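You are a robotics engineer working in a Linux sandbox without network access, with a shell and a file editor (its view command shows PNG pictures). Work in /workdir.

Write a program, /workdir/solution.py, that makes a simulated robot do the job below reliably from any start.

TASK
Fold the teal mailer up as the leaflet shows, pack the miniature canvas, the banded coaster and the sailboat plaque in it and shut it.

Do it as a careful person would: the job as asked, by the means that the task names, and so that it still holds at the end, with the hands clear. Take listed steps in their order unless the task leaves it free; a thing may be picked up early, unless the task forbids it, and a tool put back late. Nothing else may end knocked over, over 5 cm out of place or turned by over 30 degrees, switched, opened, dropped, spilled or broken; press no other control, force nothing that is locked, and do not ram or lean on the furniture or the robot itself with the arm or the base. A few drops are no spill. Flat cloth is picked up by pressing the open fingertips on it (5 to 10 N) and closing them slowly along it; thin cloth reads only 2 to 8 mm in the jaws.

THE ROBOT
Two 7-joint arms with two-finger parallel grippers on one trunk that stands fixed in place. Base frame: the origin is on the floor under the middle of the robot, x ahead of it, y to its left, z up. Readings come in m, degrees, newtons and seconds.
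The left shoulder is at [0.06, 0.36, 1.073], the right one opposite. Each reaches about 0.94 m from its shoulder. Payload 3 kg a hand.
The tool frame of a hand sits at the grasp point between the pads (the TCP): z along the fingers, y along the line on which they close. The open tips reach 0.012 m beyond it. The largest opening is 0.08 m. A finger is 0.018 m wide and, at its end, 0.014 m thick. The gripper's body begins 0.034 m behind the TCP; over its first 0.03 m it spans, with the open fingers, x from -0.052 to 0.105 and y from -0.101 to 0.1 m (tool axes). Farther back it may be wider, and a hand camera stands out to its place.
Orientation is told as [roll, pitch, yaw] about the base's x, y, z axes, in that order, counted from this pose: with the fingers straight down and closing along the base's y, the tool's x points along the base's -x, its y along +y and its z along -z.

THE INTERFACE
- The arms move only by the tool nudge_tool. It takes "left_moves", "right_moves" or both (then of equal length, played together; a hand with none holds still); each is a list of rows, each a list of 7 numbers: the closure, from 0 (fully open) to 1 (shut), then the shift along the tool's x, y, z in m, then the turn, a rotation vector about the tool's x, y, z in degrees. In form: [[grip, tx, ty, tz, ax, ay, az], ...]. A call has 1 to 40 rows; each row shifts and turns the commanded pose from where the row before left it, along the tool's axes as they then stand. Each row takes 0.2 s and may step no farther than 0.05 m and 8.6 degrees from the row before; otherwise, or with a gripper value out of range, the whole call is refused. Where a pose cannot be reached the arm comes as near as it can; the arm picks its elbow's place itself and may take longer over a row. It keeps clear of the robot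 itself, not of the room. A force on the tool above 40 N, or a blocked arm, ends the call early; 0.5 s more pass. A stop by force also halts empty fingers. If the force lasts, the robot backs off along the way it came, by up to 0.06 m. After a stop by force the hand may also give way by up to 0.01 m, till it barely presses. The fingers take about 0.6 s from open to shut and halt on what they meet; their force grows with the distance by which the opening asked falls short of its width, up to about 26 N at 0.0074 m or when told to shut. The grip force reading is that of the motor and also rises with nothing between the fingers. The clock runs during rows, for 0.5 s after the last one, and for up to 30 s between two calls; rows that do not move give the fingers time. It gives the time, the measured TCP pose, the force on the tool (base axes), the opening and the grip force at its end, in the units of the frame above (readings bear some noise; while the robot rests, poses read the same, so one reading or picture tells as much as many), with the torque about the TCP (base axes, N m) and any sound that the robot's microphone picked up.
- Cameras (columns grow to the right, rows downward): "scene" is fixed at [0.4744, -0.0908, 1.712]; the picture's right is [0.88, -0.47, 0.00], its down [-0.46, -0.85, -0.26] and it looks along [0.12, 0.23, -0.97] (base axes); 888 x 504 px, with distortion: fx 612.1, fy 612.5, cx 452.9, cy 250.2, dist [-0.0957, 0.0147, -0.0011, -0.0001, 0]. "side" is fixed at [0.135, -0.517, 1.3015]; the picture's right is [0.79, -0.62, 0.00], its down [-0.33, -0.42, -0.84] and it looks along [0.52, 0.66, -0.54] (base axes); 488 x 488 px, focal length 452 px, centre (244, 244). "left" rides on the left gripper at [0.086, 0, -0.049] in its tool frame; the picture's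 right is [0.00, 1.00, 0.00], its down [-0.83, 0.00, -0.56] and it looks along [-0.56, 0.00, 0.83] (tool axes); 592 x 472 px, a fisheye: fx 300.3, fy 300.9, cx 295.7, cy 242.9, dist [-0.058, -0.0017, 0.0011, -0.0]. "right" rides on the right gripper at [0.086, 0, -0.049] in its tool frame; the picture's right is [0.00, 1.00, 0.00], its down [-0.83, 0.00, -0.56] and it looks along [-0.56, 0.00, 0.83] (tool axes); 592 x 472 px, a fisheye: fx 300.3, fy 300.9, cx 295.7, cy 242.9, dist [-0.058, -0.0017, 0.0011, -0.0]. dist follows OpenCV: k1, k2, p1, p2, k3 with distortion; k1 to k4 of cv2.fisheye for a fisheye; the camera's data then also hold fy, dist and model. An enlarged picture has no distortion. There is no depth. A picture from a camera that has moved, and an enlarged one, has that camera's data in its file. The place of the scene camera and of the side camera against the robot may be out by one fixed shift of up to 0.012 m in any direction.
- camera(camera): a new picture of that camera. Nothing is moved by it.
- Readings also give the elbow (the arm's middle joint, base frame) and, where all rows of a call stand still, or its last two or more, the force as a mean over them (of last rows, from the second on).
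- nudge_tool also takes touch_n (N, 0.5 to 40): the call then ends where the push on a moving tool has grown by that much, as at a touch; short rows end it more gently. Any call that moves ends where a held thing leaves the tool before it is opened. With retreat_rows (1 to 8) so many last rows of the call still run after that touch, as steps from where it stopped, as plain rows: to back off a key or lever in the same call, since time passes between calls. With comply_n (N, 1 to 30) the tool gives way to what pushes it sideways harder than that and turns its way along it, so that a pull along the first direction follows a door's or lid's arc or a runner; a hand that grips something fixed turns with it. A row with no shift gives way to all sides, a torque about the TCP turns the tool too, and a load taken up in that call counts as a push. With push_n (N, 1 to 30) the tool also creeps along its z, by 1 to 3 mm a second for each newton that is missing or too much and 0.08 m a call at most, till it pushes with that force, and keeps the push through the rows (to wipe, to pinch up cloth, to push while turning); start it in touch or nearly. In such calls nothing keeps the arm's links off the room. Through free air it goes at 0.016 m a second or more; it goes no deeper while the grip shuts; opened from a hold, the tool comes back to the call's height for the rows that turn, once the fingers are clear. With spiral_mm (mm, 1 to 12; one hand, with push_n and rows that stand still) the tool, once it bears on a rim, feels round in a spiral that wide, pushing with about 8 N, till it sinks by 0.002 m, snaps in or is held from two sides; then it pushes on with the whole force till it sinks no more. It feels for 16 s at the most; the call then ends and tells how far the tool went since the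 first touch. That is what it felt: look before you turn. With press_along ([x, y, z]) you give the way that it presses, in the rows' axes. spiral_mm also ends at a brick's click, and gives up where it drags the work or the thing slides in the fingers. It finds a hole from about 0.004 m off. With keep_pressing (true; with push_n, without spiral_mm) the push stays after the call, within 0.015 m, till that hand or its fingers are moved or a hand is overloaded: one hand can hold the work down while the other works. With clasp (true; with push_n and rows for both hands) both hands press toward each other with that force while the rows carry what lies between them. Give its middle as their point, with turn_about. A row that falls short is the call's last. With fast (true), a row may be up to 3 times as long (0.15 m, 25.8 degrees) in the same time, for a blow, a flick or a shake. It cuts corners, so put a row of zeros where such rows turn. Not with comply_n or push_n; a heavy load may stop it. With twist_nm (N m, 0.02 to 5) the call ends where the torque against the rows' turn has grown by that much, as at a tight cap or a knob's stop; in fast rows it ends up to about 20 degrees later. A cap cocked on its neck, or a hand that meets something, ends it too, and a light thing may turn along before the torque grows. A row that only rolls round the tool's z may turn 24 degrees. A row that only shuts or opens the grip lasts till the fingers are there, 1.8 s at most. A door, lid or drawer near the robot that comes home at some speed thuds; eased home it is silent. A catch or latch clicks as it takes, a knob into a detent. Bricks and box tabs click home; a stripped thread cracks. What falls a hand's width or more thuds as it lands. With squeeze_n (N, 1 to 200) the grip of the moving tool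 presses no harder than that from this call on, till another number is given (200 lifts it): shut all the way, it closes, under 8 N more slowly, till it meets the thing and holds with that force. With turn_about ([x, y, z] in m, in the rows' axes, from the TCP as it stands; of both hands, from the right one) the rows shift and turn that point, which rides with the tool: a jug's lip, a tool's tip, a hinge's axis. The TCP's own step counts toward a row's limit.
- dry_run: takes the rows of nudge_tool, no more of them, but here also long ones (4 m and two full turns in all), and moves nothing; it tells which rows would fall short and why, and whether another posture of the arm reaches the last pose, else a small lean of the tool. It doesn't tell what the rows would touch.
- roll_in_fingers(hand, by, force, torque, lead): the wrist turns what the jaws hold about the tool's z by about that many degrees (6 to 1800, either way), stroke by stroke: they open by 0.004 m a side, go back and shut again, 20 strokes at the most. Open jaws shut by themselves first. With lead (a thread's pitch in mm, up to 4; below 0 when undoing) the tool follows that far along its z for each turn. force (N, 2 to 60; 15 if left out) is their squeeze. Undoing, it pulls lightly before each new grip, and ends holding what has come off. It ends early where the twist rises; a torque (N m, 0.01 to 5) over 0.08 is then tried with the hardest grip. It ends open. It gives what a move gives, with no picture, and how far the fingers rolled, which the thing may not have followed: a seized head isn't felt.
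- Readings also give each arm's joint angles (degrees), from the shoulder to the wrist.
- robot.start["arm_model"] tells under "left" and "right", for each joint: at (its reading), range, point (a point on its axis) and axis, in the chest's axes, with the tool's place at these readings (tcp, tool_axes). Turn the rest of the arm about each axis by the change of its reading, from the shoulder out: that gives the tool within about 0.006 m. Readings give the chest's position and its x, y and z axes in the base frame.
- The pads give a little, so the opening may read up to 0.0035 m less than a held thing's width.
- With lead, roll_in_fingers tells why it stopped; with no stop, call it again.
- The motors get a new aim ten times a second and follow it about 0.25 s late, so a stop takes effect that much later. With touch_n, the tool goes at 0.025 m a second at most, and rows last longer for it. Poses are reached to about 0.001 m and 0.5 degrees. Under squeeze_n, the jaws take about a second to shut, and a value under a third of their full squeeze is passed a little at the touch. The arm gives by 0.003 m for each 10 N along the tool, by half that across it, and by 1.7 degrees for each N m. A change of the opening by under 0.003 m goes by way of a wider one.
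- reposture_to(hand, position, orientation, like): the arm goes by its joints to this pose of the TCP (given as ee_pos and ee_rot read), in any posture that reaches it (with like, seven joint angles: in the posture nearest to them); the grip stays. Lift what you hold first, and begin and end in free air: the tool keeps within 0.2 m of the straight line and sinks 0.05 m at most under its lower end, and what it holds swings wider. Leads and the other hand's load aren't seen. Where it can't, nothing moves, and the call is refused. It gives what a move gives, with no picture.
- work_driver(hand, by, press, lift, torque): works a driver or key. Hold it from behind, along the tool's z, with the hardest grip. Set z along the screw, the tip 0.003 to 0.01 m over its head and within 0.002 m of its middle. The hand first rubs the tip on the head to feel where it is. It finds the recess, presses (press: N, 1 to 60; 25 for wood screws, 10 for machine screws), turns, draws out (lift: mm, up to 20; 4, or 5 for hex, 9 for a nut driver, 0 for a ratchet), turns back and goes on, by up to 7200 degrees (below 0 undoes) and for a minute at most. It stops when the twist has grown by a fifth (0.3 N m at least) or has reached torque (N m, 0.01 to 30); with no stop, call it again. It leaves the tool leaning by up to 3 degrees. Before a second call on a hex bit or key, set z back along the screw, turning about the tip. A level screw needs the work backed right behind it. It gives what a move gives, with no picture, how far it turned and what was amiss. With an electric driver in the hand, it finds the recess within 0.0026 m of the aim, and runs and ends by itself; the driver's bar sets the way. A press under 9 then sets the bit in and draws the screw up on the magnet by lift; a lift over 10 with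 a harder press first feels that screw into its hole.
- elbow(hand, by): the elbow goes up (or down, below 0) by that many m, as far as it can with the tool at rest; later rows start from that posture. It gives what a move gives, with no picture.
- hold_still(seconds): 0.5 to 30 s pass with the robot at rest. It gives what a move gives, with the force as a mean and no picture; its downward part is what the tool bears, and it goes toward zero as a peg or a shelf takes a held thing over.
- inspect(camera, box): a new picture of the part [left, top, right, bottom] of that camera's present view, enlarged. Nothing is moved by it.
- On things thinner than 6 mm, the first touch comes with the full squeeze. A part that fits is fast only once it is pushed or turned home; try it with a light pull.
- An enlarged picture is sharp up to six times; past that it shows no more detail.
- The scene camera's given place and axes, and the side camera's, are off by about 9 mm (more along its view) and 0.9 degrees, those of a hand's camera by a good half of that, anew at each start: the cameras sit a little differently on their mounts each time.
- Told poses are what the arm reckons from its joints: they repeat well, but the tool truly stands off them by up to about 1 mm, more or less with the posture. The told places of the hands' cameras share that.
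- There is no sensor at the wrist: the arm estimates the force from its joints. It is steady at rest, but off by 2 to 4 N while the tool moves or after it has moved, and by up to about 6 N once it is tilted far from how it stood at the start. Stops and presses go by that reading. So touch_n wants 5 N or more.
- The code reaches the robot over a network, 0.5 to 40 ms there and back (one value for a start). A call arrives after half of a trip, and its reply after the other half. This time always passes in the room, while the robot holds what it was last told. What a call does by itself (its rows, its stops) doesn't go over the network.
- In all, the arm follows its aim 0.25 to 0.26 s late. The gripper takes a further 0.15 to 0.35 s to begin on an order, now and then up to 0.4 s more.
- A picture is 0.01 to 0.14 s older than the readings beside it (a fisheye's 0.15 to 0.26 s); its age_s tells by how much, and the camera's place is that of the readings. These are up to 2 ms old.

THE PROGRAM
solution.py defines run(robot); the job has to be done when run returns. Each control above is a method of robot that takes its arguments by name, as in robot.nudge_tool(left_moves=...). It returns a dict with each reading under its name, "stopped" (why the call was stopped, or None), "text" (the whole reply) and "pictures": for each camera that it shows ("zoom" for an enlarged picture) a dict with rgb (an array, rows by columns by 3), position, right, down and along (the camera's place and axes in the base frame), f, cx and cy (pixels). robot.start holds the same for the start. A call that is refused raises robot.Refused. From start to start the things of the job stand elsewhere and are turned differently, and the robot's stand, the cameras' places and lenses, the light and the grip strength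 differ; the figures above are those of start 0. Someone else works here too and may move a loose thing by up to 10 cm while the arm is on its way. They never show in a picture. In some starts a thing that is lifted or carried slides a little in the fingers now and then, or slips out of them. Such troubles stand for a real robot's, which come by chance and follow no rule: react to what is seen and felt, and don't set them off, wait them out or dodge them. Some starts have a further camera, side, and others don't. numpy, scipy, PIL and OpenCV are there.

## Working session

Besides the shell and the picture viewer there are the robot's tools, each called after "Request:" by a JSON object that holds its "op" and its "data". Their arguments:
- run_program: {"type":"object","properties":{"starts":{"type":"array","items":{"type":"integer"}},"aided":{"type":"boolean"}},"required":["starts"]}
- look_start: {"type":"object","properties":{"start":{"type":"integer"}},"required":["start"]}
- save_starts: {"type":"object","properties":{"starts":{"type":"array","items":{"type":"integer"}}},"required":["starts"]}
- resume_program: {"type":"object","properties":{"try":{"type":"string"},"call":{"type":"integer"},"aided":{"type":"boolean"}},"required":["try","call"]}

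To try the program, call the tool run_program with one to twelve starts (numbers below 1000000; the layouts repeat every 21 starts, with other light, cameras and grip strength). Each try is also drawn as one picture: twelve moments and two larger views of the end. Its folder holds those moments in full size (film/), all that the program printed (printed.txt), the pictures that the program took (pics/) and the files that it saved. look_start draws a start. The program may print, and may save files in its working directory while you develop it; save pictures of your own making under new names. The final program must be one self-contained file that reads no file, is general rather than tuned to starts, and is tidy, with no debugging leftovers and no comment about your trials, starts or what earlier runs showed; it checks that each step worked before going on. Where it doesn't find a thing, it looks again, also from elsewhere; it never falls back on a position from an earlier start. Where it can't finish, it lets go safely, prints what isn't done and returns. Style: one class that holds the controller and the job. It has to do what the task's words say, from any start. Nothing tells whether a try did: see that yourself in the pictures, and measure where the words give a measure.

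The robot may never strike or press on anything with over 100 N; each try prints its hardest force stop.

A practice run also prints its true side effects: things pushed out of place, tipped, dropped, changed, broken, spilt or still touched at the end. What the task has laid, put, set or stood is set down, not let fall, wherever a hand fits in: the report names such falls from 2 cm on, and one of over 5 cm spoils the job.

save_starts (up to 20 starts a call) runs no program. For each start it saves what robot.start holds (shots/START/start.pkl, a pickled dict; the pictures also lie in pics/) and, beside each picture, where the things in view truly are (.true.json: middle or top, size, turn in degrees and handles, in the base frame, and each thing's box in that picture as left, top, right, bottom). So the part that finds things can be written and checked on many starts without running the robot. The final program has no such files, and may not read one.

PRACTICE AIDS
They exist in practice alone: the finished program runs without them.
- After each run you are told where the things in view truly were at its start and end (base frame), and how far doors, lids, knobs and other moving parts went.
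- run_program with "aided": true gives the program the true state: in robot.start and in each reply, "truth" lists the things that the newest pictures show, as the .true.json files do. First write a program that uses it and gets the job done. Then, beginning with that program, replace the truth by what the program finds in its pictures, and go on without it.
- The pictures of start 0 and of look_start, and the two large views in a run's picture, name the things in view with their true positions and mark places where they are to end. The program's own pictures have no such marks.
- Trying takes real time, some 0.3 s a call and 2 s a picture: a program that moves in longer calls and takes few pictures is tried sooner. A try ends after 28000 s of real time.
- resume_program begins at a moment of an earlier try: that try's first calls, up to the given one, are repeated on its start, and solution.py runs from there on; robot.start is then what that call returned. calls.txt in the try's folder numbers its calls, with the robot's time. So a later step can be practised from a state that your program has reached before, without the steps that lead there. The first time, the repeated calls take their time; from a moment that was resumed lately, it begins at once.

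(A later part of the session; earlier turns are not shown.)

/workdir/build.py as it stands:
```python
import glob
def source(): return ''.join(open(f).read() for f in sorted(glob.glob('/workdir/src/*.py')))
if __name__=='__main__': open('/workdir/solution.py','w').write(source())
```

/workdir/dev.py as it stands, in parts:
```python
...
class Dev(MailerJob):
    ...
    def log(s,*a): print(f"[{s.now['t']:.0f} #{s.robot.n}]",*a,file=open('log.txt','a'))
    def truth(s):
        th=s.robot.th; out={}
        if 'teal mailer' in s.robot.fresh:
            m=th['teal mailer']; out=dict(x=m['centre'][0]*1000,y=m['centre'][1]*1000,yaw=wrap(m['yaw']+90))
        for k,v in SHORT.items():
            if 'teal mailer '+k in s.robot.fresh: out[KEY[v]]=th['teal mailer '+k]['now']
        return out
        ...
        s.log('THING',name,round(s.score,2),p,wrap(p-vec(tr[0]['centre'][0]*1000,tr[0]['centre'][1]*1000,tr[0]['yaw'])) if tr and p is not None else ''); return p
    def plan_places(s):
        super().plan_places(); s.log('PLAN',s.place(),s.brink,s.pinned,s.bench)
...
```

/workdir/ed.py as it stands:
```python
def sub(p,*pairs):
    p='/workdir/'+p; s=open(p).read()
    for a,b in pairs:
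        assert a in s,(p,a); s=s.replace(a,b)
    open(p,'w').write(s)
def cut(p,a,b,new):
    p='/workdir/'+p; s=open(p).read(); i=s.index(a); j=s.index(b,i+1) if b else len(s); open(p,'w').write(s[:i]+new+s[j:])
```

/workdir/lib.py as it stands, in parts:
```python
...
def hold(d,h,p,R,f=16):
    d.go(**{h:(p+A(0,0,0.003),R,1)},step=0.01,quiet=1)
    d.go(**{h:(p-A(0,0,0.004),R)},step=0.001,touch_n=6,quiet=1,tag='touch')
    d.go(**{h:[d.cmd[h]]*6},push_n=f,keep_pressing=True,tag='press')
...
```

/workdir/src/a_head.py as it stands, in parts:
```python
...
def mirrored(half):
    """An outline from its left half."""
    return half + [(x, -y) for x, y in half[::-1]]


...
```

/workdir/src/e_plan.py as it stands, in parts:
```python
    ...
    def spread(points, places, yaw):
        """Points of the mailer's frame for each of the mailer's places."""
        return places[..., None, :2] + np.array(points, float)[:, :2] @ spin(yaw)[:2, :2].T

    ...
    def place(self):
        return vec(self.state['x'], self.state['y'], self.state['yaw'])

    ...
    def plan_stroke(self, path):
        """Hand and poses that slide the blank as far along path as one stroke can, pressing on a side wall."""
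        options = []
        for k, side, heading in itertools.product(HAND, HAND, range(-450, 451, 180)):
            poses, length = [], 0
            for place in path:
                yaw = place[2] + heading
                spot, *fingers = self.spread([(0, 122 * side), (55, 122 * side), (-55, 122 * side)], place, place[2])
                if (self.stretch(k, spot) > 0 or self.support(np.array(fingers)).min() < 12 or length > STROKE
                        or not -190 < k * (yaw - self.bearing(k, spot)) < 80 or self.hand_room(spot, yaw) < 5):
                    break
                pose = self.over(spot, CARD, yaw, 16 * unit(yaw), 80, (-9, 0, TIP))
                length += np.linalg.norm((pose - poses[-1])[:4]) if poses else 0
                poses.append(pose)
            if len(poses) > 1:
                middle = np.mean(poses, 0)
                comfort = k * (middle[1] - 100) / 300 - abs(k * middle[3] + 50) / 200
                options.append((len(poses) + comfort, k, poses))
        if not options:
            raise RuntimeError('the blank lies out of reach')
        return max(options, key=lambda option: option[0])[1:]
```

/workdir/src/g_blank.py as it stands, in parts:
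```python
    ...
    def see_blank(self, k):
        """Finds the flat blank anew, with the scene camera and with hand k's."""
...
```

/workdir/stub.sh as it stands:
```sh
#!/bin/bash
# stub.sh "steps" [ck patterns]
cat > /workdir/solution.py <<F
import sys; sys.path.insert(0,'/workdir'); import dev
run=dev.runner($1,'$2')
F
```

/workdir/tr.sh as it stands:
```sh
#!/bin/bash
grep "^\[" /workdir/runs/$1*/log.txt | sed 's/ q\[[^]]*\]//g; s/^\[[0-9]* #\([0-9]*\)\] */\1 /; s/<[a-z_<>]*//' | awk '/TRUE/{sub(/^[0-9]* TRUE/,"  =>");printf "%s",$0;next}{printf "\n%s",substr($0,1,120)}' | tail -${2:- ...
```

View /workdir/v/a.png

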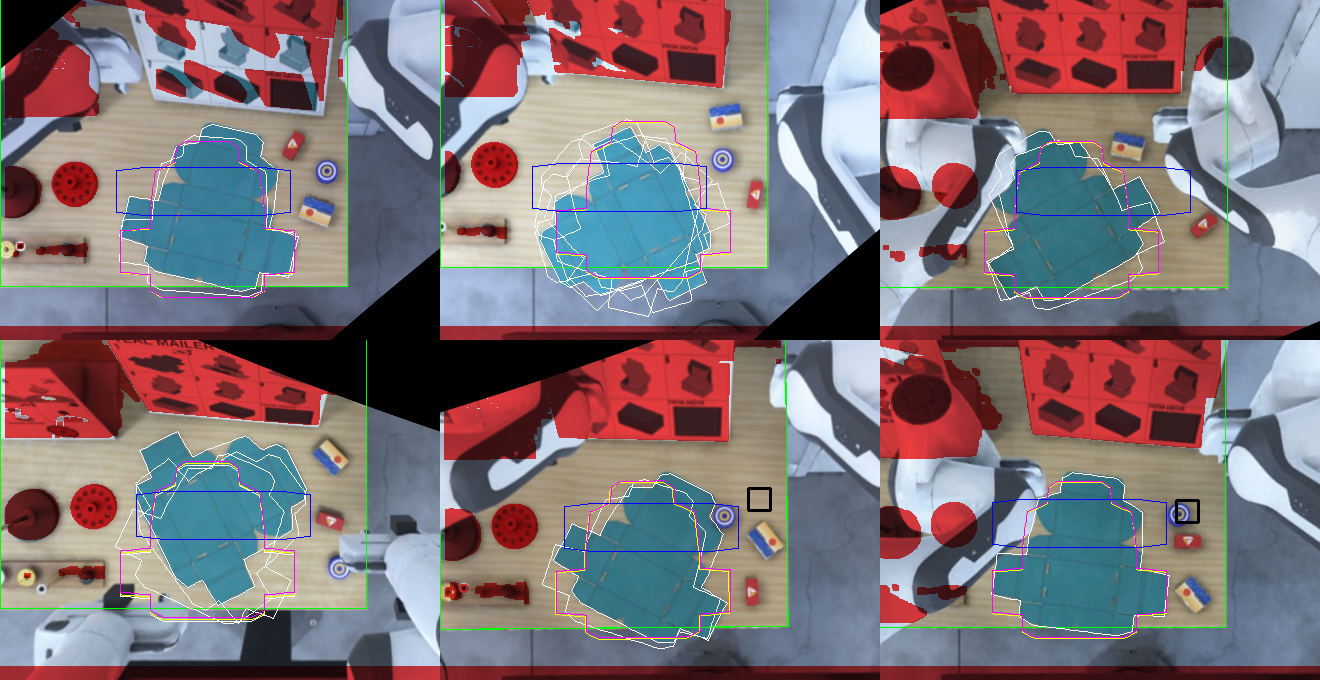

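```bash
cd /workdir; python3 - <<'E'
from ed import *
sub('src/e_plan.py',
("""as one stroke can, pressing on a side wall.\"\"\"
        options = []
        for k, side, heading in itertools.product(HAND, HAND, range(-450, 451, 180)):""",
"""as one stroke can; a side wall gives the best hold.\"\"\"
        options = []
        for k, (x, y), heading in itertools.product(HAND, mirrored([(0, 122), (150, 45)]), range(-450, 451, 180)):"""),
("self.spread([(0, 122 * side), (55, 122 * side), (-55, 122 * side)], place, place[2])","self.spread([(x, y), (x + 55, y), (x - 55, y)], place, place[2])"),
("options.append((len(poses) + comfort, k, poses))","options.append((len(poses) / (1 + x / 50) + comfort, k, poses))"))
sub('dev.py',("    def plan_places(s):","""    def see_blank(s,k):
        super().see_blank(k); tr=s.truth(); s.log('BLANK',s.place(),[round(tr.get(n,0)) for n in ('x','y','yaw')])
    def plan_places(s):"""))
E
./stub.sh "dev.ALL" ""; python3 -c "import dev"
```

```text
(no output)
```

Request:
{"op": "run_program", "data": {"starts": [1,3,4,6,7,9], "aided": true}}

```text
start 1: the program ran to its end; ended at 643 s after 435 calls; force stops 0; side effects: none; picture: runs/111_start1/film.png
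truly, at the start (base frame, m): teal mailer middle [0.404, 0.127, 0.741], turned -103.0 degrees; miniature canvas middle [0.464, -0.141, 0.748], turned 70.0 degrees; teal mailer inside top [0.408, 0.126, 0.743], turned -103.0 degrees; banded coaster middle [0.562, -0.166, 0.748], turned -116.0 degrees; sailboat plaque middle [0.626, -0.084, 0.749], turned 150.0 degrees; teal mailer left lid wing middle [0.594, 0.188, 0.741], turned to 0.0 degrees (shut 90.0, open 0.0); teal mailer left back ear middle [0.513, 0.219, 0.741], turned to 0.0 degrees (shut 90.0, open 0.0); teal mailer left wall top middle [0.44, 0.278, 0.741], turned to 0.0 degrees (shut 90.0, open 0.0); teal mailer left inner wall middle [0.448, 0.308, 0.741], turned to 0.0 degrees (shut 90.0, open 0.0); teal mailer lid middle [0.569, 0.087, 0.741], turned to -0.0 degrees (shut 90.0, open 0.0); teal mailer left outer wall middle [0.433, 0.246, 0.741], turned to -0.0 degrees (shut 90.0, open 0.0); teal mailer back wall middle [0.488, 0.107, 0.741], turned to -0.0 degrees (shut 90.0, open 0.0); teal mailer tuck flap middle [0.647, 0.069, 0.741], turned to -0.0 degrees (shut 90.0, open 0.0); mailer leaflet middle [0.818, 0.042, 0.873], turned -96.0 degrees; teal mailer right lid wing middle [0.546, -0.013, 0.741], turned to 0.0 degrees (shut 90.0, open 0.0); holed disc middle [0.535, 0.459, 0.75], turned -90.0 degrees
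truly, at the end (base frame, m): teal mailer middle [0.511, 0.072, 0.741], turned -91.0 degrees; miniature canvas middle [0.508, 0.107, 0.751], turned 0.0 degrees; teal mailer inside top [0.515, 0.072, 0.743], turned -91.0 degrees; banded coaster middle [0.531, 0.029, 0.751], turned -120.0 degrees; sailboat plaque middle [0.477, 0.038, 0.752], turned 90.0 degrees; teal mailer left wall top middle [0.513, 0.162, 0.8], turned to 86.6 degrees (shut 90.0, open 0.0); teal mailer right wall top middle [0.508, -0.019, 0.8], turned to 79.2 degrees (shut 90.0, open 0.0); teal mailer left outer wall middle [0.513, 0.165, 0.771], turned to 89.5 degrees (shut 90.0, open 0.0); teal mailer left front ear middle [0.481, 0.162, 0.77], turned to 89.5 degrees (shut 90.0, open 0.0); teal mailer right front ear middle [0.476, -0.018, 0.77], turned to 89.5 degrees (shut 90.0, open 0.0); teal mailer right outer wall middle [0.508, -0.022, 0.771], turned to 89.6 degrees (shut 90.0, open 0.0); teal mailer left lid wing middle [0.514, 0.152, 0.776], turned to 93.3 degrees (shut 90.0, open 0.0); teal mailer right inner wall middle [0.509, -0.015, 0.772], turned to 99.9 degrees (shut 90.0, open 0.0); teal mailer left inner wall middle [0.513, 0.158, 0.771], turned to 92.7 degrees (shut 90.0, open 0.0); teal mailer right lid wing middle [0.51, -0.006, 0.776], turned to 103.2 degrees (shut 90.0, open 0.0); teal mailer left back ear middle [0.544, 0.161, 0.769], turned to 89.5 degrees (shut 90.0, open 0.0)
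truly, parts that move: teal mailer left lid wing turns from 90 (shut) to 0 (open) degrees: 0 at the start, 0 to 172 on the way, 93.3 at the end; teal mailer left back ear turns from 90 (shut) to 0 (open) degrees: 0 at the start, -0.2 to 118.1 on the way, 89.5 at the end; teal mailer left wall top turns from 90 (shut) to 0 (open) degrees: 0 at the start, -0.6 to 105.1 on the way, 86.6 at the end; teal mailer left inner wall turns from 90 (shut) to 0 (open) degrees: 0 at the start, -12.8 to 108.9 on the way, 92.7 at the end; teal mailer lid turns from 90 (shut) to 0 (open) degrees: -0 at the start, -6.2 to 92.4 on the way, 92.4 at the end; teal mailer left outer wall turns from 90 (shut) to 0 (open) degrees: -0 at the start, -2.1 to 90.4 on the way, 89.5 at the end; teal mailer back wall turns from 90 (shut) to 0 (open) degrees: -0 at the start, -0 to 90.9 on the way, 89.9 at the end; teal mailer tuck flap turns from 90 (shut) to 0 (open) degrees: -0 at the start, -0 to 111.1 on the way, 87 at the end
FAILED shut 643 RuntimeError('the lid did not stay shut')

start 3: the program ran to its end; ended at 390 s after 229 calls; force stops 1, the hardest at 40 N; side effects: mailer left back ear is still touched; mailer right side is still touched; mailer right inner is still touched; picture: runs/111_start3/film.png
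truly, at the start (base frame, m): teal mailer middle [0.465, 0.126, 0.741], turned 26.0 degrees; miniature canvas middle [0.7, -0.064, 0.748], turned 99.0 degrees; teal mailer inside top [0.464, 0.13, 0.743], turned 26.0 degrees; banded coaster middle [0.594, -0.056, 0.748], turned 111.0 degrees; sailboat plaque middle [0.509, -0.135, 0.749], turned -11.0 degrees; teal mailer right inner wall middle [0.633, 0.208, 0.741], turned to 0.0 degrees (shut 90.0, open 0.0); teal mailer right wall top middle [0.605, 0.194, 0.741], turned to 0.0 degrees (shut 90.0, open 0.0); teal mailer right back ear middle [0.532, 0.252, 0.741], turned to 0.0 degrees (shut 90.0, open 0.0); teal mailer right outer wall middle [0.575, 0.18, 0.741], turned to -0.0 degrees (shut 90.0, open 0.0); teal mailer right lid wing middle [0.483, 0.324, 0.741], turned to 0.0 degrees (shut 90.0, open 0.0); teal mailer right front ear middle [0.606, 0.101, 0.741], turned to -0.0 degrees (shut 90.0, open 0.0); mailer leaflet middle [0.889, 0.142, 0.873], turned -95.0 degrees; teal mailer back wall middle [0.428, 0.203, 0.741], turned to -0.0 degrees (shut 90.0, open 0.0); teal mailer lid middle [0.391, 0.278, 0.741], turned to -0.0 degrees (shut 90.0, open 0.0); holed disc middle [0.585, 0.509, 0.75], turned -90.0 degrees; teal mailer front wall middle [0.503, 0.049, 0.741], turned to 0.0 degrees (shut 90.0, open 0.0)
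truly, at the end (base frame, m): teal mailer middle [0.572, 0.109, 0.741], turned -89.0 degrees; miniature canvas middle [0.7, -0.064, 0.748], turned 99.0 degrees; teal mailer inside top [0.576, 0.109, 0.743], turned -89.0 degrees; banded coaster middle [0.389, -0.131, 0.748], turned 111.0 degrees; sailboat plaque middle [0.509, -0.135, 0.749], turned -11.0 degrees; teal mailer right wall top middle [0.573, 0.018, 0.802], turned to 40.6 degrees (shut 90.0, open 0.0); teal mailer right inner wall middle [0.573, 0.026, 0.777], turned to 128.1 degrees (shut 90.0, open 0.0); teal mailer right outer wall middle [0.573, 0.016, 0.771], turned to 90.4 degrees (shut 90.0, open 0.0); teal mailer left back ear middle [0.604, 0.211, 0.769], turned to 62.6 degrees (shut 90.0, open 0.0); teal mailer right back ear middle [0.604, 0.019, 0.769], turned to 90.0 degrees (shut 90.0, open 0.0); teal mailer right front ear middle [0.539, 0.019, 0.771], turned to 89.9 degrees (shut 90.0, open 0.0); teal mailer left outer wall middle [0.57, 0.231, 0.742], turned to 0.3 degrees (shut 90.0, open 0.0); teal mailer left front ear middle [0.534, 0.209, 0.771], turned to 63.9 degrees (shut 90.0, open 0.0); teal mailer left wall top middle [0.57, 0.264, 0.742], turned to 1.1 degrees (shut 90.0, open 0.0); teal mailer left lid wing middle [0.646, 0.213, 0.852], turned to -0.0 degrees (shut 90.0, open 0.0); teal mailer left inner wall middle [0.569, 0.296, 0.743], turned to 0.3 degrees (shut 90.0, open 0.0)
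truly, parts that move: teal mailer right inner wall turns from 90 (shut) to 0 (open) degrees: 0 at the start, -3 to 128.1 on the way, 128.1 at the end; teal mailer right wall top turns from 90 (shut) to 0 (open) degrees: 0 at the start, -0.5 to 59.3 on the way, 40.6 at the end; teal mailer right back ear turns from 90 (shut) to 0 (open) degrees: 0 at the start, 0 to 119.6 on the way, 90 at the end; teal mailer right outer wall turns from 90 (shut) to 0 (open) degrees: -0 at the start, -0.7 to 90.5 on the way, 90.4 at the end; teal mailer right lid wing turns from 90 (shut) to 0 (open) degrees: 0 at the start, -4.9 to 4.1 on the way, 4.1 at the end; teal mailer right front ear turns from 90 (shut) to 0 (open) degrees: -0 at the start, -14.1 to 114 on the way, 89.9 at the end; teal mailer back wall turns from 90 (shut) to 0 (open) degrees: -0 at the start, -0 to 87.2 on the way, 65.8 at the end; teal mailer lid turns from 90 (shut) to 0 (open) degrees: -0 at the start, -0 to 2.7 on the way, 2.7 at the end
FAILED fold_side(-1) 390 Blocked('stopped in row 4 (right hand): the force on the tool passed its limit at 40 N (the readings are from after the stop); the commanded pose is now the measured one')

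start 4: the program ran to its end; ended at 497 s after 313 calls; force stops 0; side effects: mailer flap is still touched; picture: runs/111_start4/film.png
truly, at the start (base frame, m): teal mailer middle [0.405, 0.165, 0.741], turned -60.0 degrees; miniature canvas middle [0.628, 0.031, 0.748], turned 78.0 degrees; teal mailer inside top [0.408, 0.167, 0.743], turned -60.0 degrees; banded coaster middle [0.694, -0.065, 0.748], turned -171.0 degrees; sailboat plaque middle [0.433, -0.156, 0.749], turned 130.0 degrees; teal mailer right inner wall middle [0.498, 0.003, 0.741], turned to 0.0 degrees (shut 90.0, open 0.0); teal mailer left lid wing middle [0.501, 0.339, 0.741], turned to 0.0 degrees (shut 90.0, open 0.0); teal mailer left back ear middle [0.421, 0.306, 0.741], turned to 0.0 degrees (shut 90.0, open 0.0); teal mailer right wall top middle [0.482, 0.031, 0.741], turned to 0.0 degrees (shut 90.0, open 0.0); teal mailer lid middle [0.552, 0.249, 0.741], turned to -0.0 degrees (shut 90.0, open 0.0); teal mailer back wall middle [0.479, 0.208, 0.741], turned to -0.0 degrees (shut 90.0, open 0.0); teal mailer tuck flap middle [0.621, 0.289, 0.741], turned to -0.0 degrees (shut 90.0, open 0.0); teal mailer right outer wall middle [0.466, 0.059, 0.741], turned to -0.0 degrees (shut 90.0, open 0.0); teal mailer right front ear middle [0.389, 0.023, 0.741], turned to -0.0 degrees (shut 90.0, open 0.0); teal mailer left outer wall middle [0.344, 0.271, 0.741], turned to -0.0 degrees (shut 90.0, open 0.0); holed disc middle [0.535, 0.459, 0.75], turned -90.0 degrees
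truly, at the end (base frame, m): teal mailer middle [0.43, 0.08, 0.742], turned -89.0 degrees; miniature canvas middle [0.628, 0.031, 0.748], turned 78.0 degrees; teal mailer inside top [0.434, 0.08, 0.743], turned -89.0 degrees; banded coaster middle [0.453, 0.042, 0.751], turned -172.0 degrees; sailboat plaque middle [0.405, 0.051, 0.752], turned 91.0 degrees; teal mailer lid middle [0.502, 0.081, 0.853], turned to -5.7 degrees (shut 90.0, open 0.0); teal mailer right lid wing middle [0.502, -0.023, 0.854], turned to 2.9 degrees (shut 90.0, open 0.0); teal mailer back wall middle [0.489, 0.08, 0.771], turned to 84.9 degrees (shut 90.0, open 0.0); teal mailer right back ear middle [0.465, -0.01, 0.771], turned to 89.5 degrees (shut 90.0, open 0.0); teal mailer tuck flap middle [0.516, 0.081, 0.932], turned to 1.3 degrees (shut 90.0, open 0.0); teal mailer right wall top middle [0.431, -0.01, 0.8], turned to 77.8 degrees (shut 90.0, open 0.0); teal mailer right inner wall middle [0.431, -0.007, 0.772], turned to 101.3 degrees (shut 90.0, open 0.0); teal mailer left lid wing middle [0.501, 0.184, 0.854], turned to -0.0 degrees (shut 90.0, open 0.0); teal mailer right outer wall middle [0.431, -0.014, 0.771], turned to 89.6 degrees (shut 90.0, open 0.0); teal mailer left back ear middle [0.463, 0.17, 0.771], turned to 89.4 degrees (shut 90.0, open 0.0); mailer leaflet middle [0.859, 0.11, 0.873], turned -90.0 degrees
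truly, parts that move: teal mailer right inner wall turns from 90 (shut) to 0 (open) degrees: 0 at the start, -5.2 to 122.2 on the way, 101.3 at the end; teal mailer left lid wing turns from 90 (shut) to 0 (open) degrees: 0 at the start, 0 to 0.1 on the way, -0 at the end; teal mailer left back ear turns from 90 (shut) to 0 (open) degrees: 0 at the start, -0.2 to 118.5 on the way, 89.4 at the end; teal mailer right wall top turns from 90 (shut) to 0 (open) degrees: 0 at the start, -0.4 to 82 on the way, 77.8 at the end; teal mailer lid turns from 90 (shut) to 0 (open) degrees: -0 at the start, -5.7 to 3.5 on the way, -5.7 at the end; teal mailer back wall turns from 90 (shut) to 0 (open) degrees: -0 at the start, -0 to 91.5 on the way, 84.9 at the end; teal mailer tuck flap turns from 90 (shut) to 0 (open) degrees: -0 at the start, -0 to 1.3 on the way, 1.3 at the end; teal mailer right outer wall turns from 90 (shut) to 0 (open) degrees: -0 at the start, -1 to 90.5 on the way, 89.6 at the end
FAILED pack_all 497 Blocked('stopped in row 3 (right hand): the arm was blocked (forearm on something outside); the commanded pose is now the measured one')

start 6: the program ran to its end; ended at 344 s after 201 calls; force stops 1, the hardest at 40 N; side effects: mailer left back ear is still touched; mailer right side is still touched; mailer right inner is still touched; picture: runs/111_start6/film.png
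truly, at the start (base frame, m): teal mailer middle [0.556, 0.154, 0.741], turned -153.0 degrees; miniature canvas middle [0.71, -0.176, 0.748], turned -135.0 degrees; teal mailer inside top [0.558, 0.151, 0.743], turned -153.0 degrees; banded coaster middle [0.439, -0.198, 0.748], turned -29.0 degrees; sailboat plaque middle [0.554, -0.176, 0.749], turned 71.0 degrees; teal mailer front wall middle [0.518, 0.23, 0.741], turned to 0.0 degrees (shut 90.0, open 0.0); teal mailer right front ear middle [0.415, 0.178, 0.741], turned to -0.0 degrees (shut 90.0, open 0.0); teal mailer right outer wall middle [0.446, 0.099, 0.741], turned to -0.0 degrees (shut 90.0, open 0.0); teal mailer right wall top middle [0.417, 0.085, 0.741], turned to 0.0 degrees (shut 90.0, open 0.0); teal mailer back wall middle [0.594, 0.078, 0.741], turned to -0.0 degrees (shut 90.0, open 0.0); teal mailer left front ear middle [0.621, 0.281, 0.741], turned to -0.0 degrees (shut 90.0, open 0.0); teal mailer right back ear middle [0.491, 0.027, 0.741], turned to 0.0 degrees (shut 90.0, open 0.0); teal mailer right inner wall middle [0.389, 0.07, 0.741], turned to 0.0 degrees (shut 90.0, open 0.0); teal mailer tuck flap middle [0.668, -0.069, 0.741], turned to -0.0 degrees (shut 90.0, open 0.0); teal mailer left outer wall middle [0.665, 0.209, 0.741], turned to -0.0 degrees (shut 90.0, open 0.0); teal mailer right lid wing middle [0.54, -0.045, 0.741], turned to 0.0 degrees (shut 90.0, open 0.0)
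truly, at the end (base frame, m): teal mailer middle [0.578, 0.102, 0.741], turned -87.0 degrees; miniature canvas middle [0.71, -0.176, 0.748], turned -135.0 degrees; teal mailer inside top [0.582, 0.102, 0.743], turned -87.0 degrees; banded coaster middle [0.439, -0.198, 0.748], turned -29.0 degrees; sailboat plaque middle [0.554, -0.176, 0.749], turned 71.0 degrees; teal mailer right wall top middle [0.582, 0.008, 0.802], turned to 45.0 degrees (shut 90.0, open 0.0); teal mailer right inner wall middle [0.581, 0.027, 0.782], turned to 101.3 degrees (shut 90.0, open 0.0); teal mailer right outer wall middle [0.582, 0.007, 0.771], turned to 86.7 degrees (shut 90.0, open 0.0); teal mailer left back ear middle [0.607, 0.206, 0.769], turned to 60.9 degrees (shut 90.0, open 0.0); teal mailer right front ear middle [0.548, 0.01, 0.771], turned to 89.0 degrees (shut 90.0, open 0.0); teal mailer right back ear middle [0.613, 0.014, 0.769], turned to 89.4 degrees (shut 90.0, open 0.0); teal mailer left front ear middle [0.536, 0.201, 0.771], turned to 63.8 degrees (shut 90.0, open 0.0); teal mailer left outer wall middle [0.572, 0.225, 0.742], turned to 0.5 degrees (shut 90.0, open 0.0); teal mailer left wall top middle [0.57, 0.257, 0.742], turned to 1.0 degrees (shut 90.0, open 0.0); teal mailer left lid wing middle [0.631, 0.208, 0.855], turned to -0.0 degrees (shut 90.0, open 0.0); teal mailer right lid wing middle [0.639, 0.002, 0.855], turned to 5.2 degrees (shut 90.0, open 0.0)
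truly, parts that move: teal mailer front wall turns from 90 (shut) to 0 (open) degrees: 0 at the start, -36.5 to 143.3 on the way, 86.2 at the end; teal mailer right front ear turns from 90 (shut) to 0 (open) degrees: -0 at the start, -14 to 114.7 on the way, 89 at the end; teal mailer right outer wall turns from 90 (shut) to 0 (open) degrees: -0 at the start, -1.7 to 90.5 on the way, 86.7 at the end; teal mailer right wall top turns from 90 (shut) to 0 (open) degrees: 0 at the start, -0.5 to 58.9 on the way, 45 at the end; teal mailer back wall turns from 90 (shut) to 0 (open) degrees: -0 at the start, -0 to 87.3 on the way, 66.4 at the end; teal mailer left front ear turns from 90 (shut) to 0 (open) degrees: -0 at the start, -14 to 114.3 on the way, 63.8 at the end; teal mailer right back ear turns from 90 (shut) to 0 (open) degrees: 0 at the start, 0 to 118.3 on the way, 89.4 at the end; teal mailer right inner wall turns from 90 (shut) to 0 (open) degrees: 0 at the start, -4 to 101.3 on the way, 101.3 at the end
FAILED fold_side(-1) 344 Blocked('stopped in row 5 (right hand): the force on the tool passed its limit at 40 N (the readings are from after the stop); the commanded pose is now the measured one')

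start 7: the program ran to its end; ended at 310 s after 193 calls; force stops 0; side effects: mailer front is still touched; mailer right inner is still touched; picture: runs/111_start7/film.png
truly, at the start (base frame, m): teal mailer middle [0.395, 0.149, 0.741], turned -118.0 degrees; miniature canvas middle [0.493, -0.161, 0.748], turned -142.0 degrees; teal mailer inside top [0.398, 0.147, 0.743], turned -118.0 degrees; banded coaster middle [0.552, -0.061, 0.748], turned 154.0 degrees; sailboat plaque middle [0.366, -0.127, 0.749], turned -178.0 degrees; teal mailer left lid wing middle [0.593, 0.162, 0.741], turned to 0.0 degrees (shut 90.0, open 0.0); teal mailer left back ear middle [0.522, 0.212, 0.741], turned to 0.0 degrees (shut 90.0, open 0.0); mailer leaflet middle [0.842, 0.135, 0.873], turned -91.0 degrees; teal mailer left inner wall middle [0.481, 0.315, 0.741], turned to 0.0 degrees (shut 90.0, open 0.0); teal mailer left wall top middle [0.466, 0.287, 0.741], turned to 0.0 degrees (shut 90.0, open 0.0); teal mailer left outer wall middle [0.451, 0.258, 0.741], turned to -0.0 degrees (shut 90.0, open 0.0); teal mailer lid middle [0.545, 0.071, 0.741], turned to -0.0 degrees (shut 90.0, open 0.0); teal mailer tuck flap middle [0.616, 0.034, 0.741], turned to -0.0 degrees (shut 90.0, open 0.0); teal mailer back wall middle [0.471, 0.11, 0.741], turned to -0.0 degrees (shut 90.0, open 0.0); holed disc middle [0.535, 0.459, 0.75], turned -90.0 degrees; teal mailer left front ear middle [0.373, 0.29, 0.741], turned to -0.0 degrees (shut 90.0, open 0.0)
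truly, at the end (base frame, m): teal mailer middle [0.551, 0.132, 0.753], turned -90.0 degrees; miniature canvas middle [0.493, -0.161, 0.748], turned -142.0 degrees; teal mailer inside top [0.555, 0.133, 0.755], turned -90.0 degrees; banded coaster middle [0.599, -0.149, 0.748], turned 154.0 degrees; sailboat plaque middle [0.366, -0.127, 0.749], turned -178.0 degrees; teal mailer right inner wall middle [0.553, -0.038, 0.808], turned to 14.6 degrees (shut 90.0, open 0.0); teal mailer left front ear middle [0.516, 0.236, 0.773], turned to 63.7 degrees (shut 90.0, open 0.0); teal mailer front wall middle [0.494, 0.135, 0.784], turned to 87.2 degrees (shut 90.0, open 0.0); teal mailer right wall top middle [0.552, -0.018, 0.783], turned to 19.7 degrees (shut 90.0, open 0.0); teal mailer left outer wall middle [0.55, 0.254, 0.744], turned to 5.7 degrees (shut 90.0, open 0.0); teal mailer right outer wall middle [0.551, 0.012, 0.772], turned to 12.4 degrees (shut 90.0, open 0.0); teal mailer left back ear middle [0.599, 0.235, 0.776], turned to 66.8 degrees (shut 90.0, open 0.0); teal mailer right front ear middle [0.517, 0.035, 0.794], turned to 64.3 degrees (shut 90.0, open 0.0); teal mailer right back ear middle [0.6, 0.037, 0.796], turned to 67.1 degrees (shut 90.0, open 0.0); teal mailer left wall top middle [0.55, 0.287, 0.744], turned to 1.2 degrees (shut 90.0, open 0.0); teal mailer back wall middle [0.62, 0.135, 0.777], turned to 65.2 degrees (shut 90.0, open 0.0)
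truly, parts that move: teal mailer left lid wing turns from 90 (shut) to 0 (open) degrees: 0 at the start, -0.1 to 0.1 on the way, -0.1 at the end; teal mailer left back ear turns from 90 (shut) to 0 (open) degrees: 0 at the start, -0.2 to 119.7 on the way, 66.8 at the end; teal mailer left inner wall turns from 90 (shut) to 0 (open) degrees: 0 at the start, 0 to 0.7 on the way, 0.4 at the end; teal mailer left wall top turns from 90 (shut) to 0 (open) degrees: 0 at the start, -0.6 to 2 on the way, 1.2 at the end; teal mailer left outer wall turns from 90 (shut) to 0 (open) degrees: -0 at the start, -0.9 to 10.7 on the way, 5.7 at the end; teal mailer lid turns from 90 (shut) to 0 (open) degrees: -0 at the start, -0 to 4.1 on the way, 4.1 at the end; teal mailer tuck flap turns from 90 (shut) to 0 (open) degrees: -0 at the start, -0 to 0.2 on the way, 0.2 at the end; teal mailer back wall turns from 90 (shut) to 0 (open) degrees: -0 at the start, -0 to 87.5 on the way, 65.2 at the end
FAILED fold_side(-1) 310 RuntimeError('the fingers did not get hold of the card')

start 9: the program ran to its end; ended at 251 s after 155 calls; force stops 0; side effects: mailer front is still touched; mailer right inner is still touched; picture: runs/111_start9/film.png
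truly, at the start (base frame, m): teal mailer middle [0.386, 0.145, 0.741], turned -97.0 degrees; miniature canvas middle [0.359, -0.134, 0.748], turned 41.0 degrees; teal mailer inside top [0.39, 0.144, 0.743], turned -97.0 degrees; banded coaster middle [0.556, -0.099, 0.748], turned 23.0 degrees; sailboat plaque middle [0.49, -0.12, 0.749], turned 89.0 degrees; teal mailer left back ear middle [0.484, 0.248, 0.741], turned to 0.0 degrees (shut 90.0, open 0.0); teal mailer left lid wing middle [0.568, 0.225, 0.741], turned to 0.0 degrees (shut 90.0, open 0.0); teal mailer left wall top middle [0.406, 0.298, 0.741], turned to 0.0 degrees (shut 90.0, open 0.0); teal mailer left outer wall middle [0.401, 0.266, 0.741], turned to -0.0 degrees (shut 90.0, open 0.0); teal mailer left inner wall middle [0.41, 0.33, 0.741], turned to 0.0 degrees (shut 90.0, open 0.0); teal mailer back wall middle [0.471, 0.134, 0.741], turned to -0.0 degrees (shut 90.0, open 0.0); teal mailer lid middle [0.554, 0.123, 0.741], turned to -0.0 degrees (shut 90.0, open 0.0); holed disc middle [0.535, 0.459, 0.75], turned -90.0 degrees; teal mailer left front ear middle [0.317, 0.269, 0.741], turned to -0.0 degrees (shut 90.0, open 0.0); teal mailer tuck flap middle [0.634, 0.113, 0.741], turned to -0.0 degrees (shut 90.0, open 0.0); top knob middle [0.37, 0.464, 0.76], turned -90.0 degrees
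truly, at the end (base frame, m): teal mailer middle [0.539, 0.162, 0.754], turned -90.0 degrees; miniature canvas middle [0.359, -0.134, 0.748], turned 41.0 degrees; teal mailer inside top [0.543, 0.163, 0.755], turned -90.0 degrees; banded coaster middle [0.556, -0.099, 0.748], turned 23.0 degrees; sailboat plaque middle [0.49, -0.12, 0.749], turned 89.0 degrees; teal mailer right inner wall middle [0.541, -0.009, 0.807], turned to 14.7 degrees (shut 90.0, open 0.0); teal mailer left front ear middle [0.504, 0.266, 0.773], turned to 63.8 degrees (shut 90.0, open 0.0); teal mailer front wall middle [0.482, 0.165, 0.784], turned to 87.7 degrees (shut 90.0, open 0.0); teal mailer right wall top middle [0.54, 0.011, 0.783], turned to 19.7 degrees (shut 90.0, open 0.0); teal mailer left outer wall middle [0.538, 0.284, 0.744], turned to 6.0 degrees (shut 90.0, open 0.0); teal mailer right outer wall middle [0.539, 0.042, 0.772], turned to 11.2 degrees (shut 90.0, open 0.0); teal mailer left back ear middle [0.586, 0.266, 0.775], turned to 65.9 degrees (shut 90.0, open 0.0); teal mailer right front ear middle [0.505, 0.065, 0.794], turned to 64.0 degrees (shut 90.0, open 0.0); teal mailer right back ear middle [0.587, 0.067, 0.796], turned to 66.6 degrees (shut 90.0, open 0.0); teal mailer left wall top middle [0.538, 0.317, 0.744], turned to 1.2 degrees (shut 90.0, open 0.0); teal mailer back wall middle [0.607, 0.165, 0.778], turned to 67.2 degrees (shut 90.0, open 0.0)
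truly, parts that move: teal mailer left back ear turns from 90 (shut) to 0 (open) degrees: 0 at the start, -0.2 to 118.1 on the way, 65.9 at the end; teal mailer left lid wing turns from 90 (shut) to 0 (open) degrees: 0 at the start, 0 to 0.1 on the way, 0 at the end; teal mailer left wall top turns from 90 (shut) to 0 (open) degrees: 0 at the start, -0.6 to 1.5 on the way, 1.2 at the end; teal mailer left outer wall turns from 90 (shut) to 0 (open) degrees: -0 at the start, -1.1 to 10.7 on the way, 6 at the end; teal mailer left inner wall turns from 90 (shut) to 0 (open) degrees: 0 at the start, 0 to 0.7 on the way, 0.3 at the end; teal mailer back wall turns from 90 (shut) to 0 (open) degrees: -0 at the start, -0 to 88.1 on the way, 67.2 at the end; teal mailer lid turns from 90 (shut) to 0 (open) degrees: -0 at the start, -0.1 to 3 on the way, 3 at the end; teal mailer left front ear turns from 90 (shut) to 0 (open) degrees: -0 at the start, -16.9 to 114 on the way, 63.8 at the end
FAILED fold_side(-1) 251 RuntimeError('the fingers did not get hold of the card')
```

```bash
cd /workdir; for s in 1; do grep -E "FIT" runs/111_start$s/log.txt | tail -7 | cut -c1-230; done; for s in 3 6; do echo == $s; grep "^\[" runs/111_start$s/log.txt | tail -22 | sed 's/ q\[[^]]*\]//g'| cut -c1-200; done
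```

```text
[576 #381] FIT shut True x=491 y=69 yaw=0 Rt=82(+3) Ri=97(-3) Ro=86(-3) Lt=90(+3) Li=98(+5)
[589 #391] FIT shut True x=493 y=69 yaw=-0 Rt=82(+3) Ri=97(-3) Lt=90(+3) Li=98(+5) Lo=87(-3) wL=24 wR=24
[610 #407] FIT shut True x=508 y=69 yaw=-2 lid=4 Rt=82(+3) Ri=97(-3)
[625 #416] FIT lower_lid True x=511 y=71 yaw=-3 lid=5 Rt=82(+3) Ri=97(-3) Lt=91(+4) Li=98(+5) wR=98(-5) tuck=117(+12)
[628 #420] FIT lower_lid True x=510 y=71 yaw=-2 lid=40 eRF=87(-3) Rt=82(+3) Ri=97(-3) Lt=91(+4) Li=98(+5) wR=99(-5) tuck=106(-4)
[630 #424] FIT lower_lid True x=510 y=72 yaw=-2 lid=48(-2) eRF=86(-3) Rt=82(+3) Ri=97(-3) Lt=91(+4) Li=98(+5) wR=99(-5) tuck=113(+2)
[643 #435] FIT shut True x=511 y=72 yaw=-1 lid=85 eRF=87(-3) Rt=82(+3) Ri=97(-3) Lt=90(+3) Li=97(+4) wR=95(-8)
== 3
[346 #204]   pinch<raise_side |R [ 0 -177 90] F[ 0 0 -1] op2.6
[349 #205]   raise_side<fold_side |R [ 0 -94 102] F[-3 -2 1] op2.6 |L [-57 56 35] F[4 2 2] op3.0
[354 #207]   raise_side<fold_side |R [ 0 -149 84] F[-1 -2 1] op2.6
[356 #208]   raise_side<fold_side |R [ 1 -149 84] F[-1 -1 0] op39.6
[357 #209]   raise_side<fold_side |R [ 0 -181 118] F[-2 -1 -1] op49.6
[360 #210]   fold_side<<module> |R [ -31 -180 190] F[-2 0 -1] op79.5
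[361 #211]   look<fold_side |R [ -30 -181 190] F[-1 -1 -2] op79.5
[362 #214] FIT fold_side True x=569 y=112 yaw=-0 eRF=66(-21) eLF=69(+5) Rt=4(-8) Ri=3(+4) Ro=48
[366 #215]   roll_over<fold_side |R [ 1 -232 49] F[-1 -1 -1] op39.6
[370 #216]   roll_over<fold_side |R [ 2 -76 61] F[-1 -7 1] op39.2
[371 #217]   roll_over<fold_side |R [ 0 -74 47] F[ 0 -3 6] op39.6
[373 #218]   let_go_wall<fold_side |L [-62 126 113] F[2 1 0] op40.0
[374 #219]   look<fold_side |L [-30 180 190] F[ 0 1 -2] op79.9
[375 #222] FIT fold_side True x=570 y=112 yaw=0 B=66 eRB=90(-4) eLF=68(+4) Rt=60(+23) Ri=73(-7) Ro=86(-5)
[379 #223]   hold_back_wall<fold_side |L [ 42 107 67] F[-1 1 -1] op0.0
[381 #224]   hold_back_wall<fold_side |L [ 42 108 63] F[-1 1 0] op0.0 stopped in row 6 (left hand): F changed by as much as was as
[385 #225]   hold_back_wall<fold_side |L [ 20 108 47] F[-1 0 7] op0.0
[386 #226]   fold_side<<module> |R [ 0 -82 45] F[-3 2 0] op26.3
[387 #227]   fold_side<<module> |R [ 2 -90 45] F[0 4 0] op22.6
[389 #228]   fold_side<<module> |R [ 2 -89 42] F[-7 -6 35] op22.6
[390 #229]   stay<fold_side |R [ 3 -91 42] F[-3 -3 3] op10.7 stopped in row 4 (right hand): F passed its limit at 40 N (t
[390 #229] Traceback (most recent call last):
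== 6
[298 #176]   pinch<raise_side |R [ 0 -178 90] F[ 0 2 -1] op59.8
[299 #177]   pinch<raise_side |R [ 0 -178 91] F[-1 0 1] op2.4
[302 #178]   raise_side<fold_side |R [ 0 -95 105] F[-2 -2 6] op2.4 |L [-57 56 35] F[1 3 2] op2.8
[307 #180]   raise_side<fold_side |R [ 1 -152 85] F[ 0 -6 6] op2.4
[309 #181]   raise_side<fold_side |R [ -2 -146 81] F[0 1 1] op40.5
[310 #182]   raise_side<fold_side |R [ 0 -181 118] F[0 2 0] op50.4
[313 #183]   fold_side<<module> |R [ -30 -180 190] F[1 1 0] op79.9
[314 #184]   look<fold_side |R [ -29 -180 190] F[1 1 0] op79.9
[315 #187] FIT fold_side True x=576 y=105(+2) yaw=1 eRF=64(-22) Rt=5(-8) Ri=4(+5) Ro=44
[319 #188]   roll_over<fold_side |R [ 1 -237 41] F[-1 -1 -1] op40.0
[323 #189]   roll_over<fold_side |R [ 2 -77 61] F[-2 -4 4] op39.9
[324 #190]   roll_over<fold_side |R [ 0 -74 46] F[ 0 -1 6] op40.6
[326 #191]   let_go_wall<fold_side |L [-62 126 114] F[-1 0 0] op39.8
[328 #192]   look<fold_side |L [-30 181 190] F[-1 0 0] op79.8
[329 #195] FIT fold_side True x=576 y=106 yaw=2 B=66 eRB=90(-3) Rt=61(+24) Ri=74(-8) Ro=85(-5)
[333 #196]   hold_back_wall<fold_side |L [ 42 106 68] F[-1 0 4] op0.0
[335 #197]   hold_back_wall<fold_side |L [ 42 106 64] F[1 0 4] op0.0 stopped in row 6 (left hand): F changed by as much as was as
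[338 #198]   hold_back_wall<fold_side |L [ 18 106 50] F[-1 0 5] op0.0
[340 #199]   fold_side<<module> |R [ 1 -82 45] F[1 0 3] op24.6
[342 #200]   fold_side<<module> |R [ 0 -89 46] F[0 4 3] op23.2
[344 #201]   fold_side<<module> |R [ 2 -89 42] F[-1 -1 4] op23.2 stopped in row 5 (right hand): F passed its limit at 40 N (t
[344 #201] Traceback (most recent call last):
```

```bash
cd /workdir; for s in 7 9; do echo == $s; grep "^\[" runs/111_start$s/log.txt | tail -10 | sed 's/ q\[[^]]*\]//g'| cut -c1-200; done; echo; grep "^\[" runs/111_start4/log.txt | tail -14 | cut -c1-220
```

```text
== 7
[298 #185] CHECKPOINT fold_ears 185 {'x': 550, 'y': 122, 'yaw': 1, 'Lo': 0, 'Lt': 0, 'Li': 0, 'Rt': 0, 'Ri': 0, 'eLF': 64, 'eLB': 67, 'eRF': 64, 'eRB': 67, 'wL': 0, 'wR': 0}
[300 #186]   pinch<take_wall |L [-62 55 36] F[-1 0 0] op49.6
[302 #187]   pinch<take_wall |L [-61 55 35] F[ 0 -1 1] op2.9
[302 #188]   take_wall<fold_side |L [-57 55 36] F[-2 1 0] op2.9
[306 #189]   raise_side<fold_side |R [ 1 -216 145] F[ 0 -4 0] op59.7 |L [-57 66 45] F[-2 -2 3] op2.9
[307 #190]   raise_side<fold_side |R [ 0 -216 114] F[ 1 -6 1] op59.7
[308 #191]   raise_side<fold_side |R [ 0 -179 90] F[-1 -8 1] op60.0
[309 #192]   pinch<raise_side |R [ 0 -178 90] F[ 1 -9 1] op60.0
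[310 #193]   pinch<raise_side |R [ 0 -176 91] F[ 1 -7 0] op0.0
[310 #193] Traceback (most recent call last):
== 9
[239 #147] CHECKPOINT fold_ears 147 {'x': 539, 'y': 152, 'yaw': 1, 'Lo': 0, 'Lt': 0, 'Li': 0, 'Rt': 0, 'Ri': 0, 'eLF': 64, 'eLB': 66, 'eRF': 64, 'eRB': 67, 'wL': 0, 'wR': 0}
[241 #148]   pinch<take_wall |L [-61 54 35] F[ 2 -2 1] op50.1
[243 #149]   pinch<take_wall |L [-60 55 36] F[ 2 -3 1] op2.8
[244 #150]   take_wall<fold_side |L [-57 54 36] F[ 0 -2 1] op2.8
[247 #151]   raise_side<fold_side |R [ 1 -216 144] F[2 2 1] op59.6 |L [-56 66 46] F[ 2 -3 3] op2.8
[248 #152]   raise_side<fold_side |R [ -1 -216 114] F[3 2 3] op59.6
[249 #153]   raise_side<fold_side |R [ 0 -180 91] F[3 0 1] op59.9
[250 #154]   pinch<raise_side |R [ 0 -178 90] F[ 4 -1 2] op59.9
[251 #155]   pinch<raise_side |R [ 1 -177 90] F[4 0 1] op0.0
[251 #155] Traceback (most recent call last):

[477 #297] THING plaque 0.65 [ 414.0087 -110.5912   91.    ] [3.0087 1.4088 0.    ]
[479 #298]   carry<stow |R [-23 -29 73] F[ 0 -1 1] op63.2 q[ 67 23 -16 130 14 28 40]
[481 #299]   carry<stow |R [-24 -27 32] F[ 0 -1 2] op63.2 q[ 74 33 -21 121 7 38 48]
[482 #300]   carry<set_down |R [-25 -29 25] F[1 0 2] op63.2 q[ 73 34 -21 122 7 36 48]
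[484 #301]   carry<set_down |R [-24 -29 12] F[ 1 -1 2] op63.2 q[ 72 35 -20 121 8 35 48] stopped in row 9 (right hand): F changed by as much as was a
[486 #302]   stay<set_down |R [-24 -28 13] F[1 0 4] op72.2 q[ 72 35 -20 121 8 36 47]
[487 #303]   stow<pack |R [-25 -25 77] F[ 0 -1 2] op72.2 q[ 72 25 -20 126 8 35 46]
[488 #304]   in_tray<pack |R [ -4 0 124] F[ 0 -1 2] op80.1 q[ 75 21 -23 126 3 30 50]
[489 #306] THING plaque 0.85 [405.261   51.1332  90.    ] [ 0.261   1.1332 -1.    ]
[490 #309] FIT pack_all True x=430 y=79 yaw=1 Rt=88(+10) Li=97(+6)
[494 #310]   travel<approach |R [200 -52 111] F[ 1 -1 2] op70.0 q[ 48 40 -16 93 14 48 -51]
[496 #312] THING canvas 0.84 [628.6874  30.5361  77.    ] [ 0.6874 -0.4639 -1.    ]
[497 #313]   approach<pick |R [200 -50 49] F[ 0 -1 1] op70.0 q[ 46 47 -14 91 15 44 -51] the right forearm leant on something, up to 16 N stopped in row 3 (right hand): the arm was blocked (forearm 
[497 #313] Traceback (most recent call last):
```

```bash
cd /workdir; for s in 1 4; do echo == $s; grep -E "raise_side|roll_over|fold_side|hold_back|latch" runs/111_start$s/log.txt | sed 's/ q\[[^]]*\]//g'| cut -c1-170 | head -29; done
```

```text
== 1
[247 #151]   take_wall<fold_side |L [-56 55 36] F[1 1 4] op2.9
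[251 #152]   raise_side<fold_side |R [ -1 -216 144] F[2 1 2] op59.8 |L [-56 66 45] F[ 1 -1 6] op2.9
[252 #153]   raise_side<fold_side |R [ 0 -216 115] F[ 1 -1 3] op59.8
[253 #154]   raise_side<fold_side |R [ 1 -179 90] F[-1 0 2] op59.8
[254 #155]   pinch<raise_side |R [ 0 -177 91] F[1 0 2] op59.8
[255 #156]   pinch<raise_side |R [ 1 -178 90] F[2 0 1] op2.2
[259 #157]   raise_side<fold_side |R [ 0 -94 105] F[ 2 -3 6] op2.4 |L [-58 56 35] F[1 4 5] op2.9
[264 #159]   raise_side<fold_side |R [ 1 -152 85] F[ 1 -6 9] op2.4
[265 #160]   raise_side<fold_side |R [ -2 -146 81] F[0 0 2] op40.5
[267 #161]   raise_side<fold_side |R [ 0 -181 117] F[1 1 2] op50.4
[270 #162]   fold_side<<module> |R [ -30 -181 190] F[3 0 0] op80.1
[270 #163]   look<fold_side |R [ -30 -179 190] F[2 0 1] op80.1
[272 #166] FIT fold_side True x=532 y=153 yaw=1 eRF=65(-21) eLF=69(+5) Rt=5(-11) Ri=3(+4) Ro=42
[276 #167]   roll_over<fold_side |R [ 1 -239 38] F[1 0 0] op40.0
[280 #168]   roll_over<fold_side |R [ 2 -76 61] F[ 4 -5 7] op40.0
[281 #169]   roll_over<fold_side |R [ 0 -74 46] F[ 2 -4 8] op40.5
[284 #170]   let_go_wall<fold_side |L [-62 126 113] F[ 0 1 -1] op39.8
[285 #171]   look<fold_side |L [-30 181 191] F[2 0 0] op79.9
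[286 #174] FIT fold_side True x=532 y=153 yaw=1 F=87 B=65 eRB=90(-4) eLF=68(+5) Rt=60(+23) Ri=73(-9) Ro=85(-5)
[290 #175]   hold_back_wall<fold_side |L [ 43 107 68] F[1 0 0] op0.0
[292 #176]   hold_back_wall<fold_side |L [ 43 107 64] F[1 1 1] op0.0 stopped in row 5 (left hand): F changed by as much as was as
[296 #177]   hold_back_wall<fold_side |L [ 20 107 49] F[-1 1 3] op0.0
[297 #178]   fold_side<<module> |R [ 0 -82 45] F[1 1 2] op26.0
[299 #179]   fold_side<<module> |R [ 0 -88 45] F[2 4 4] op22.0
[300 #180]   fold_side<<module> |R [ 2 -87 32] F[ 4 7 16] op21.3
[303 #181]   stay<fold_side |R [ 1 -92 26] F[ 1 -1 10] op8.8
[304 #182]   lift<fold_side |L [ 20 107 53] F[0 1 1] op0.0
[304 #183]   lift<fold_side |L [ 20 107 108] F[ 1 -1 0] op0.0
[306 #184]   stay<latch |R [ 1 -91 26] F[ 2 -1 11] op8.8
== 4
[266 #160]   take_wall<fold_side |L [-57 54 36] F[ 0 1 -2] op2.7
[270 #161]   raise_side<fold_side |R [ 0 -216 144] F[-3 0 -1] op59.7 |L [-57 67 46] F[-2 0 3] op2.7
[271 #162]   raise_side<fold_side |R [ 0 -215 114] F[-2 0 1] op59.7
[272 #163]   raise_side<fold_side |R [ 0 -177 90] F[-2 -1 -1] op59.7
[273 #164]   pinch<raise_side |R [ 0 -178 91] F[-2 -1 -1] op59.7
[275 #165]   pinch<raise_side |R [ 0 -178 91] F[-2 0 -1] op2.6
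[278 #166]   raise_side<fold_side |R [ 0 -95 102] F[ 0 -3 3] op2.6 |L [-57 57 35] F[ 1 3 -1] op2.7
[283 #168]   raise_side<fold_side |R [ 0 -149 84] F[-1 -2 3] op2.6
[284 #169]   raise_side<fold_side |R [ 0 -149 84] F[-1 0 1] op39.4
[286 #170]   raise_side<fold_side |R [ -1 -180 118] F[-1 -1 0] op49.5
[289 #171]   fold_side<<module> |R [ -29 -181 189] F[ 0 -1 0] op79.6
[289 #172]   look<fold_side |R [ -29 -180 190] F[ 0 -1 0] op79.6
[290 #175] FIT fold_side True x=521 y=80 yaw=0 eRF=64(-22) eLF=68(+4) Rt=8(-6) Ri=4(+5) Ro=41
[294 #176]   roll_over<fold_side |R [ 0 -239 34] F[ 0 -1 1] op39.4
[299 #177]   roll_over<fold_side |R [ 3 -77 61] F[-1 -5 3] op39.6
[300 #178]   roll_over<fold_side |R [ 0 -75 47] F[ 0 -2 6] op39.8
[302 #179]   let_go_wall<fold_side |L [-63 127 114] F[ 0 1 -2] op39.8
[303 #180]   look<fold_side |L [-30 180 190] F[ 0 1 -3] op79.7
[304 #183] FIT fold_side True x=520 y=80 yaw=1 B=66 eRB=90(-4) eLF=68(+4) Rt=60(+23) Ri=73(-8) Ro=85(-5)
[308 #184]   hold_back_wall<fold_side |L [ 43 107 68] F[1 0 0] op0.0
[310 #185]   hold_back_wall<fold_side |L [ 43 107 64] F[2 0 2] op0.0 stopped in row 6 (left hand): F changed by as much as was as
[314 #186]   hold_back_wall<fold_side |L [ 19 107 49] F[1 0 7] op0.0
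[316 #187]   fold_side<<module> |R [ 0 -83 45] F[ 1 -4 3] op24.5
[317 #188]   fold_side<<module> |R [ 1 -89 45] F[0 1 6] op22.8
[319 #189]   fold_side<<module> |R [ 2 -88 38] F[-5 -2 34] op22.4
[321 #190]   stay<fold_side |R [ 0 -92 26] F[-1 -5 13] op8.5
[322 #191]   lift<fold_side |L [ 19 107 53] F[0 0 1] op0.0
[322 #192]   lift<fold_side |L [ 19 107 108] F[ 0 -1 0] op0.0
[324 #193]   stay<latch |R [ 1 -91 26] F[-1 -3 12] op8.7
```

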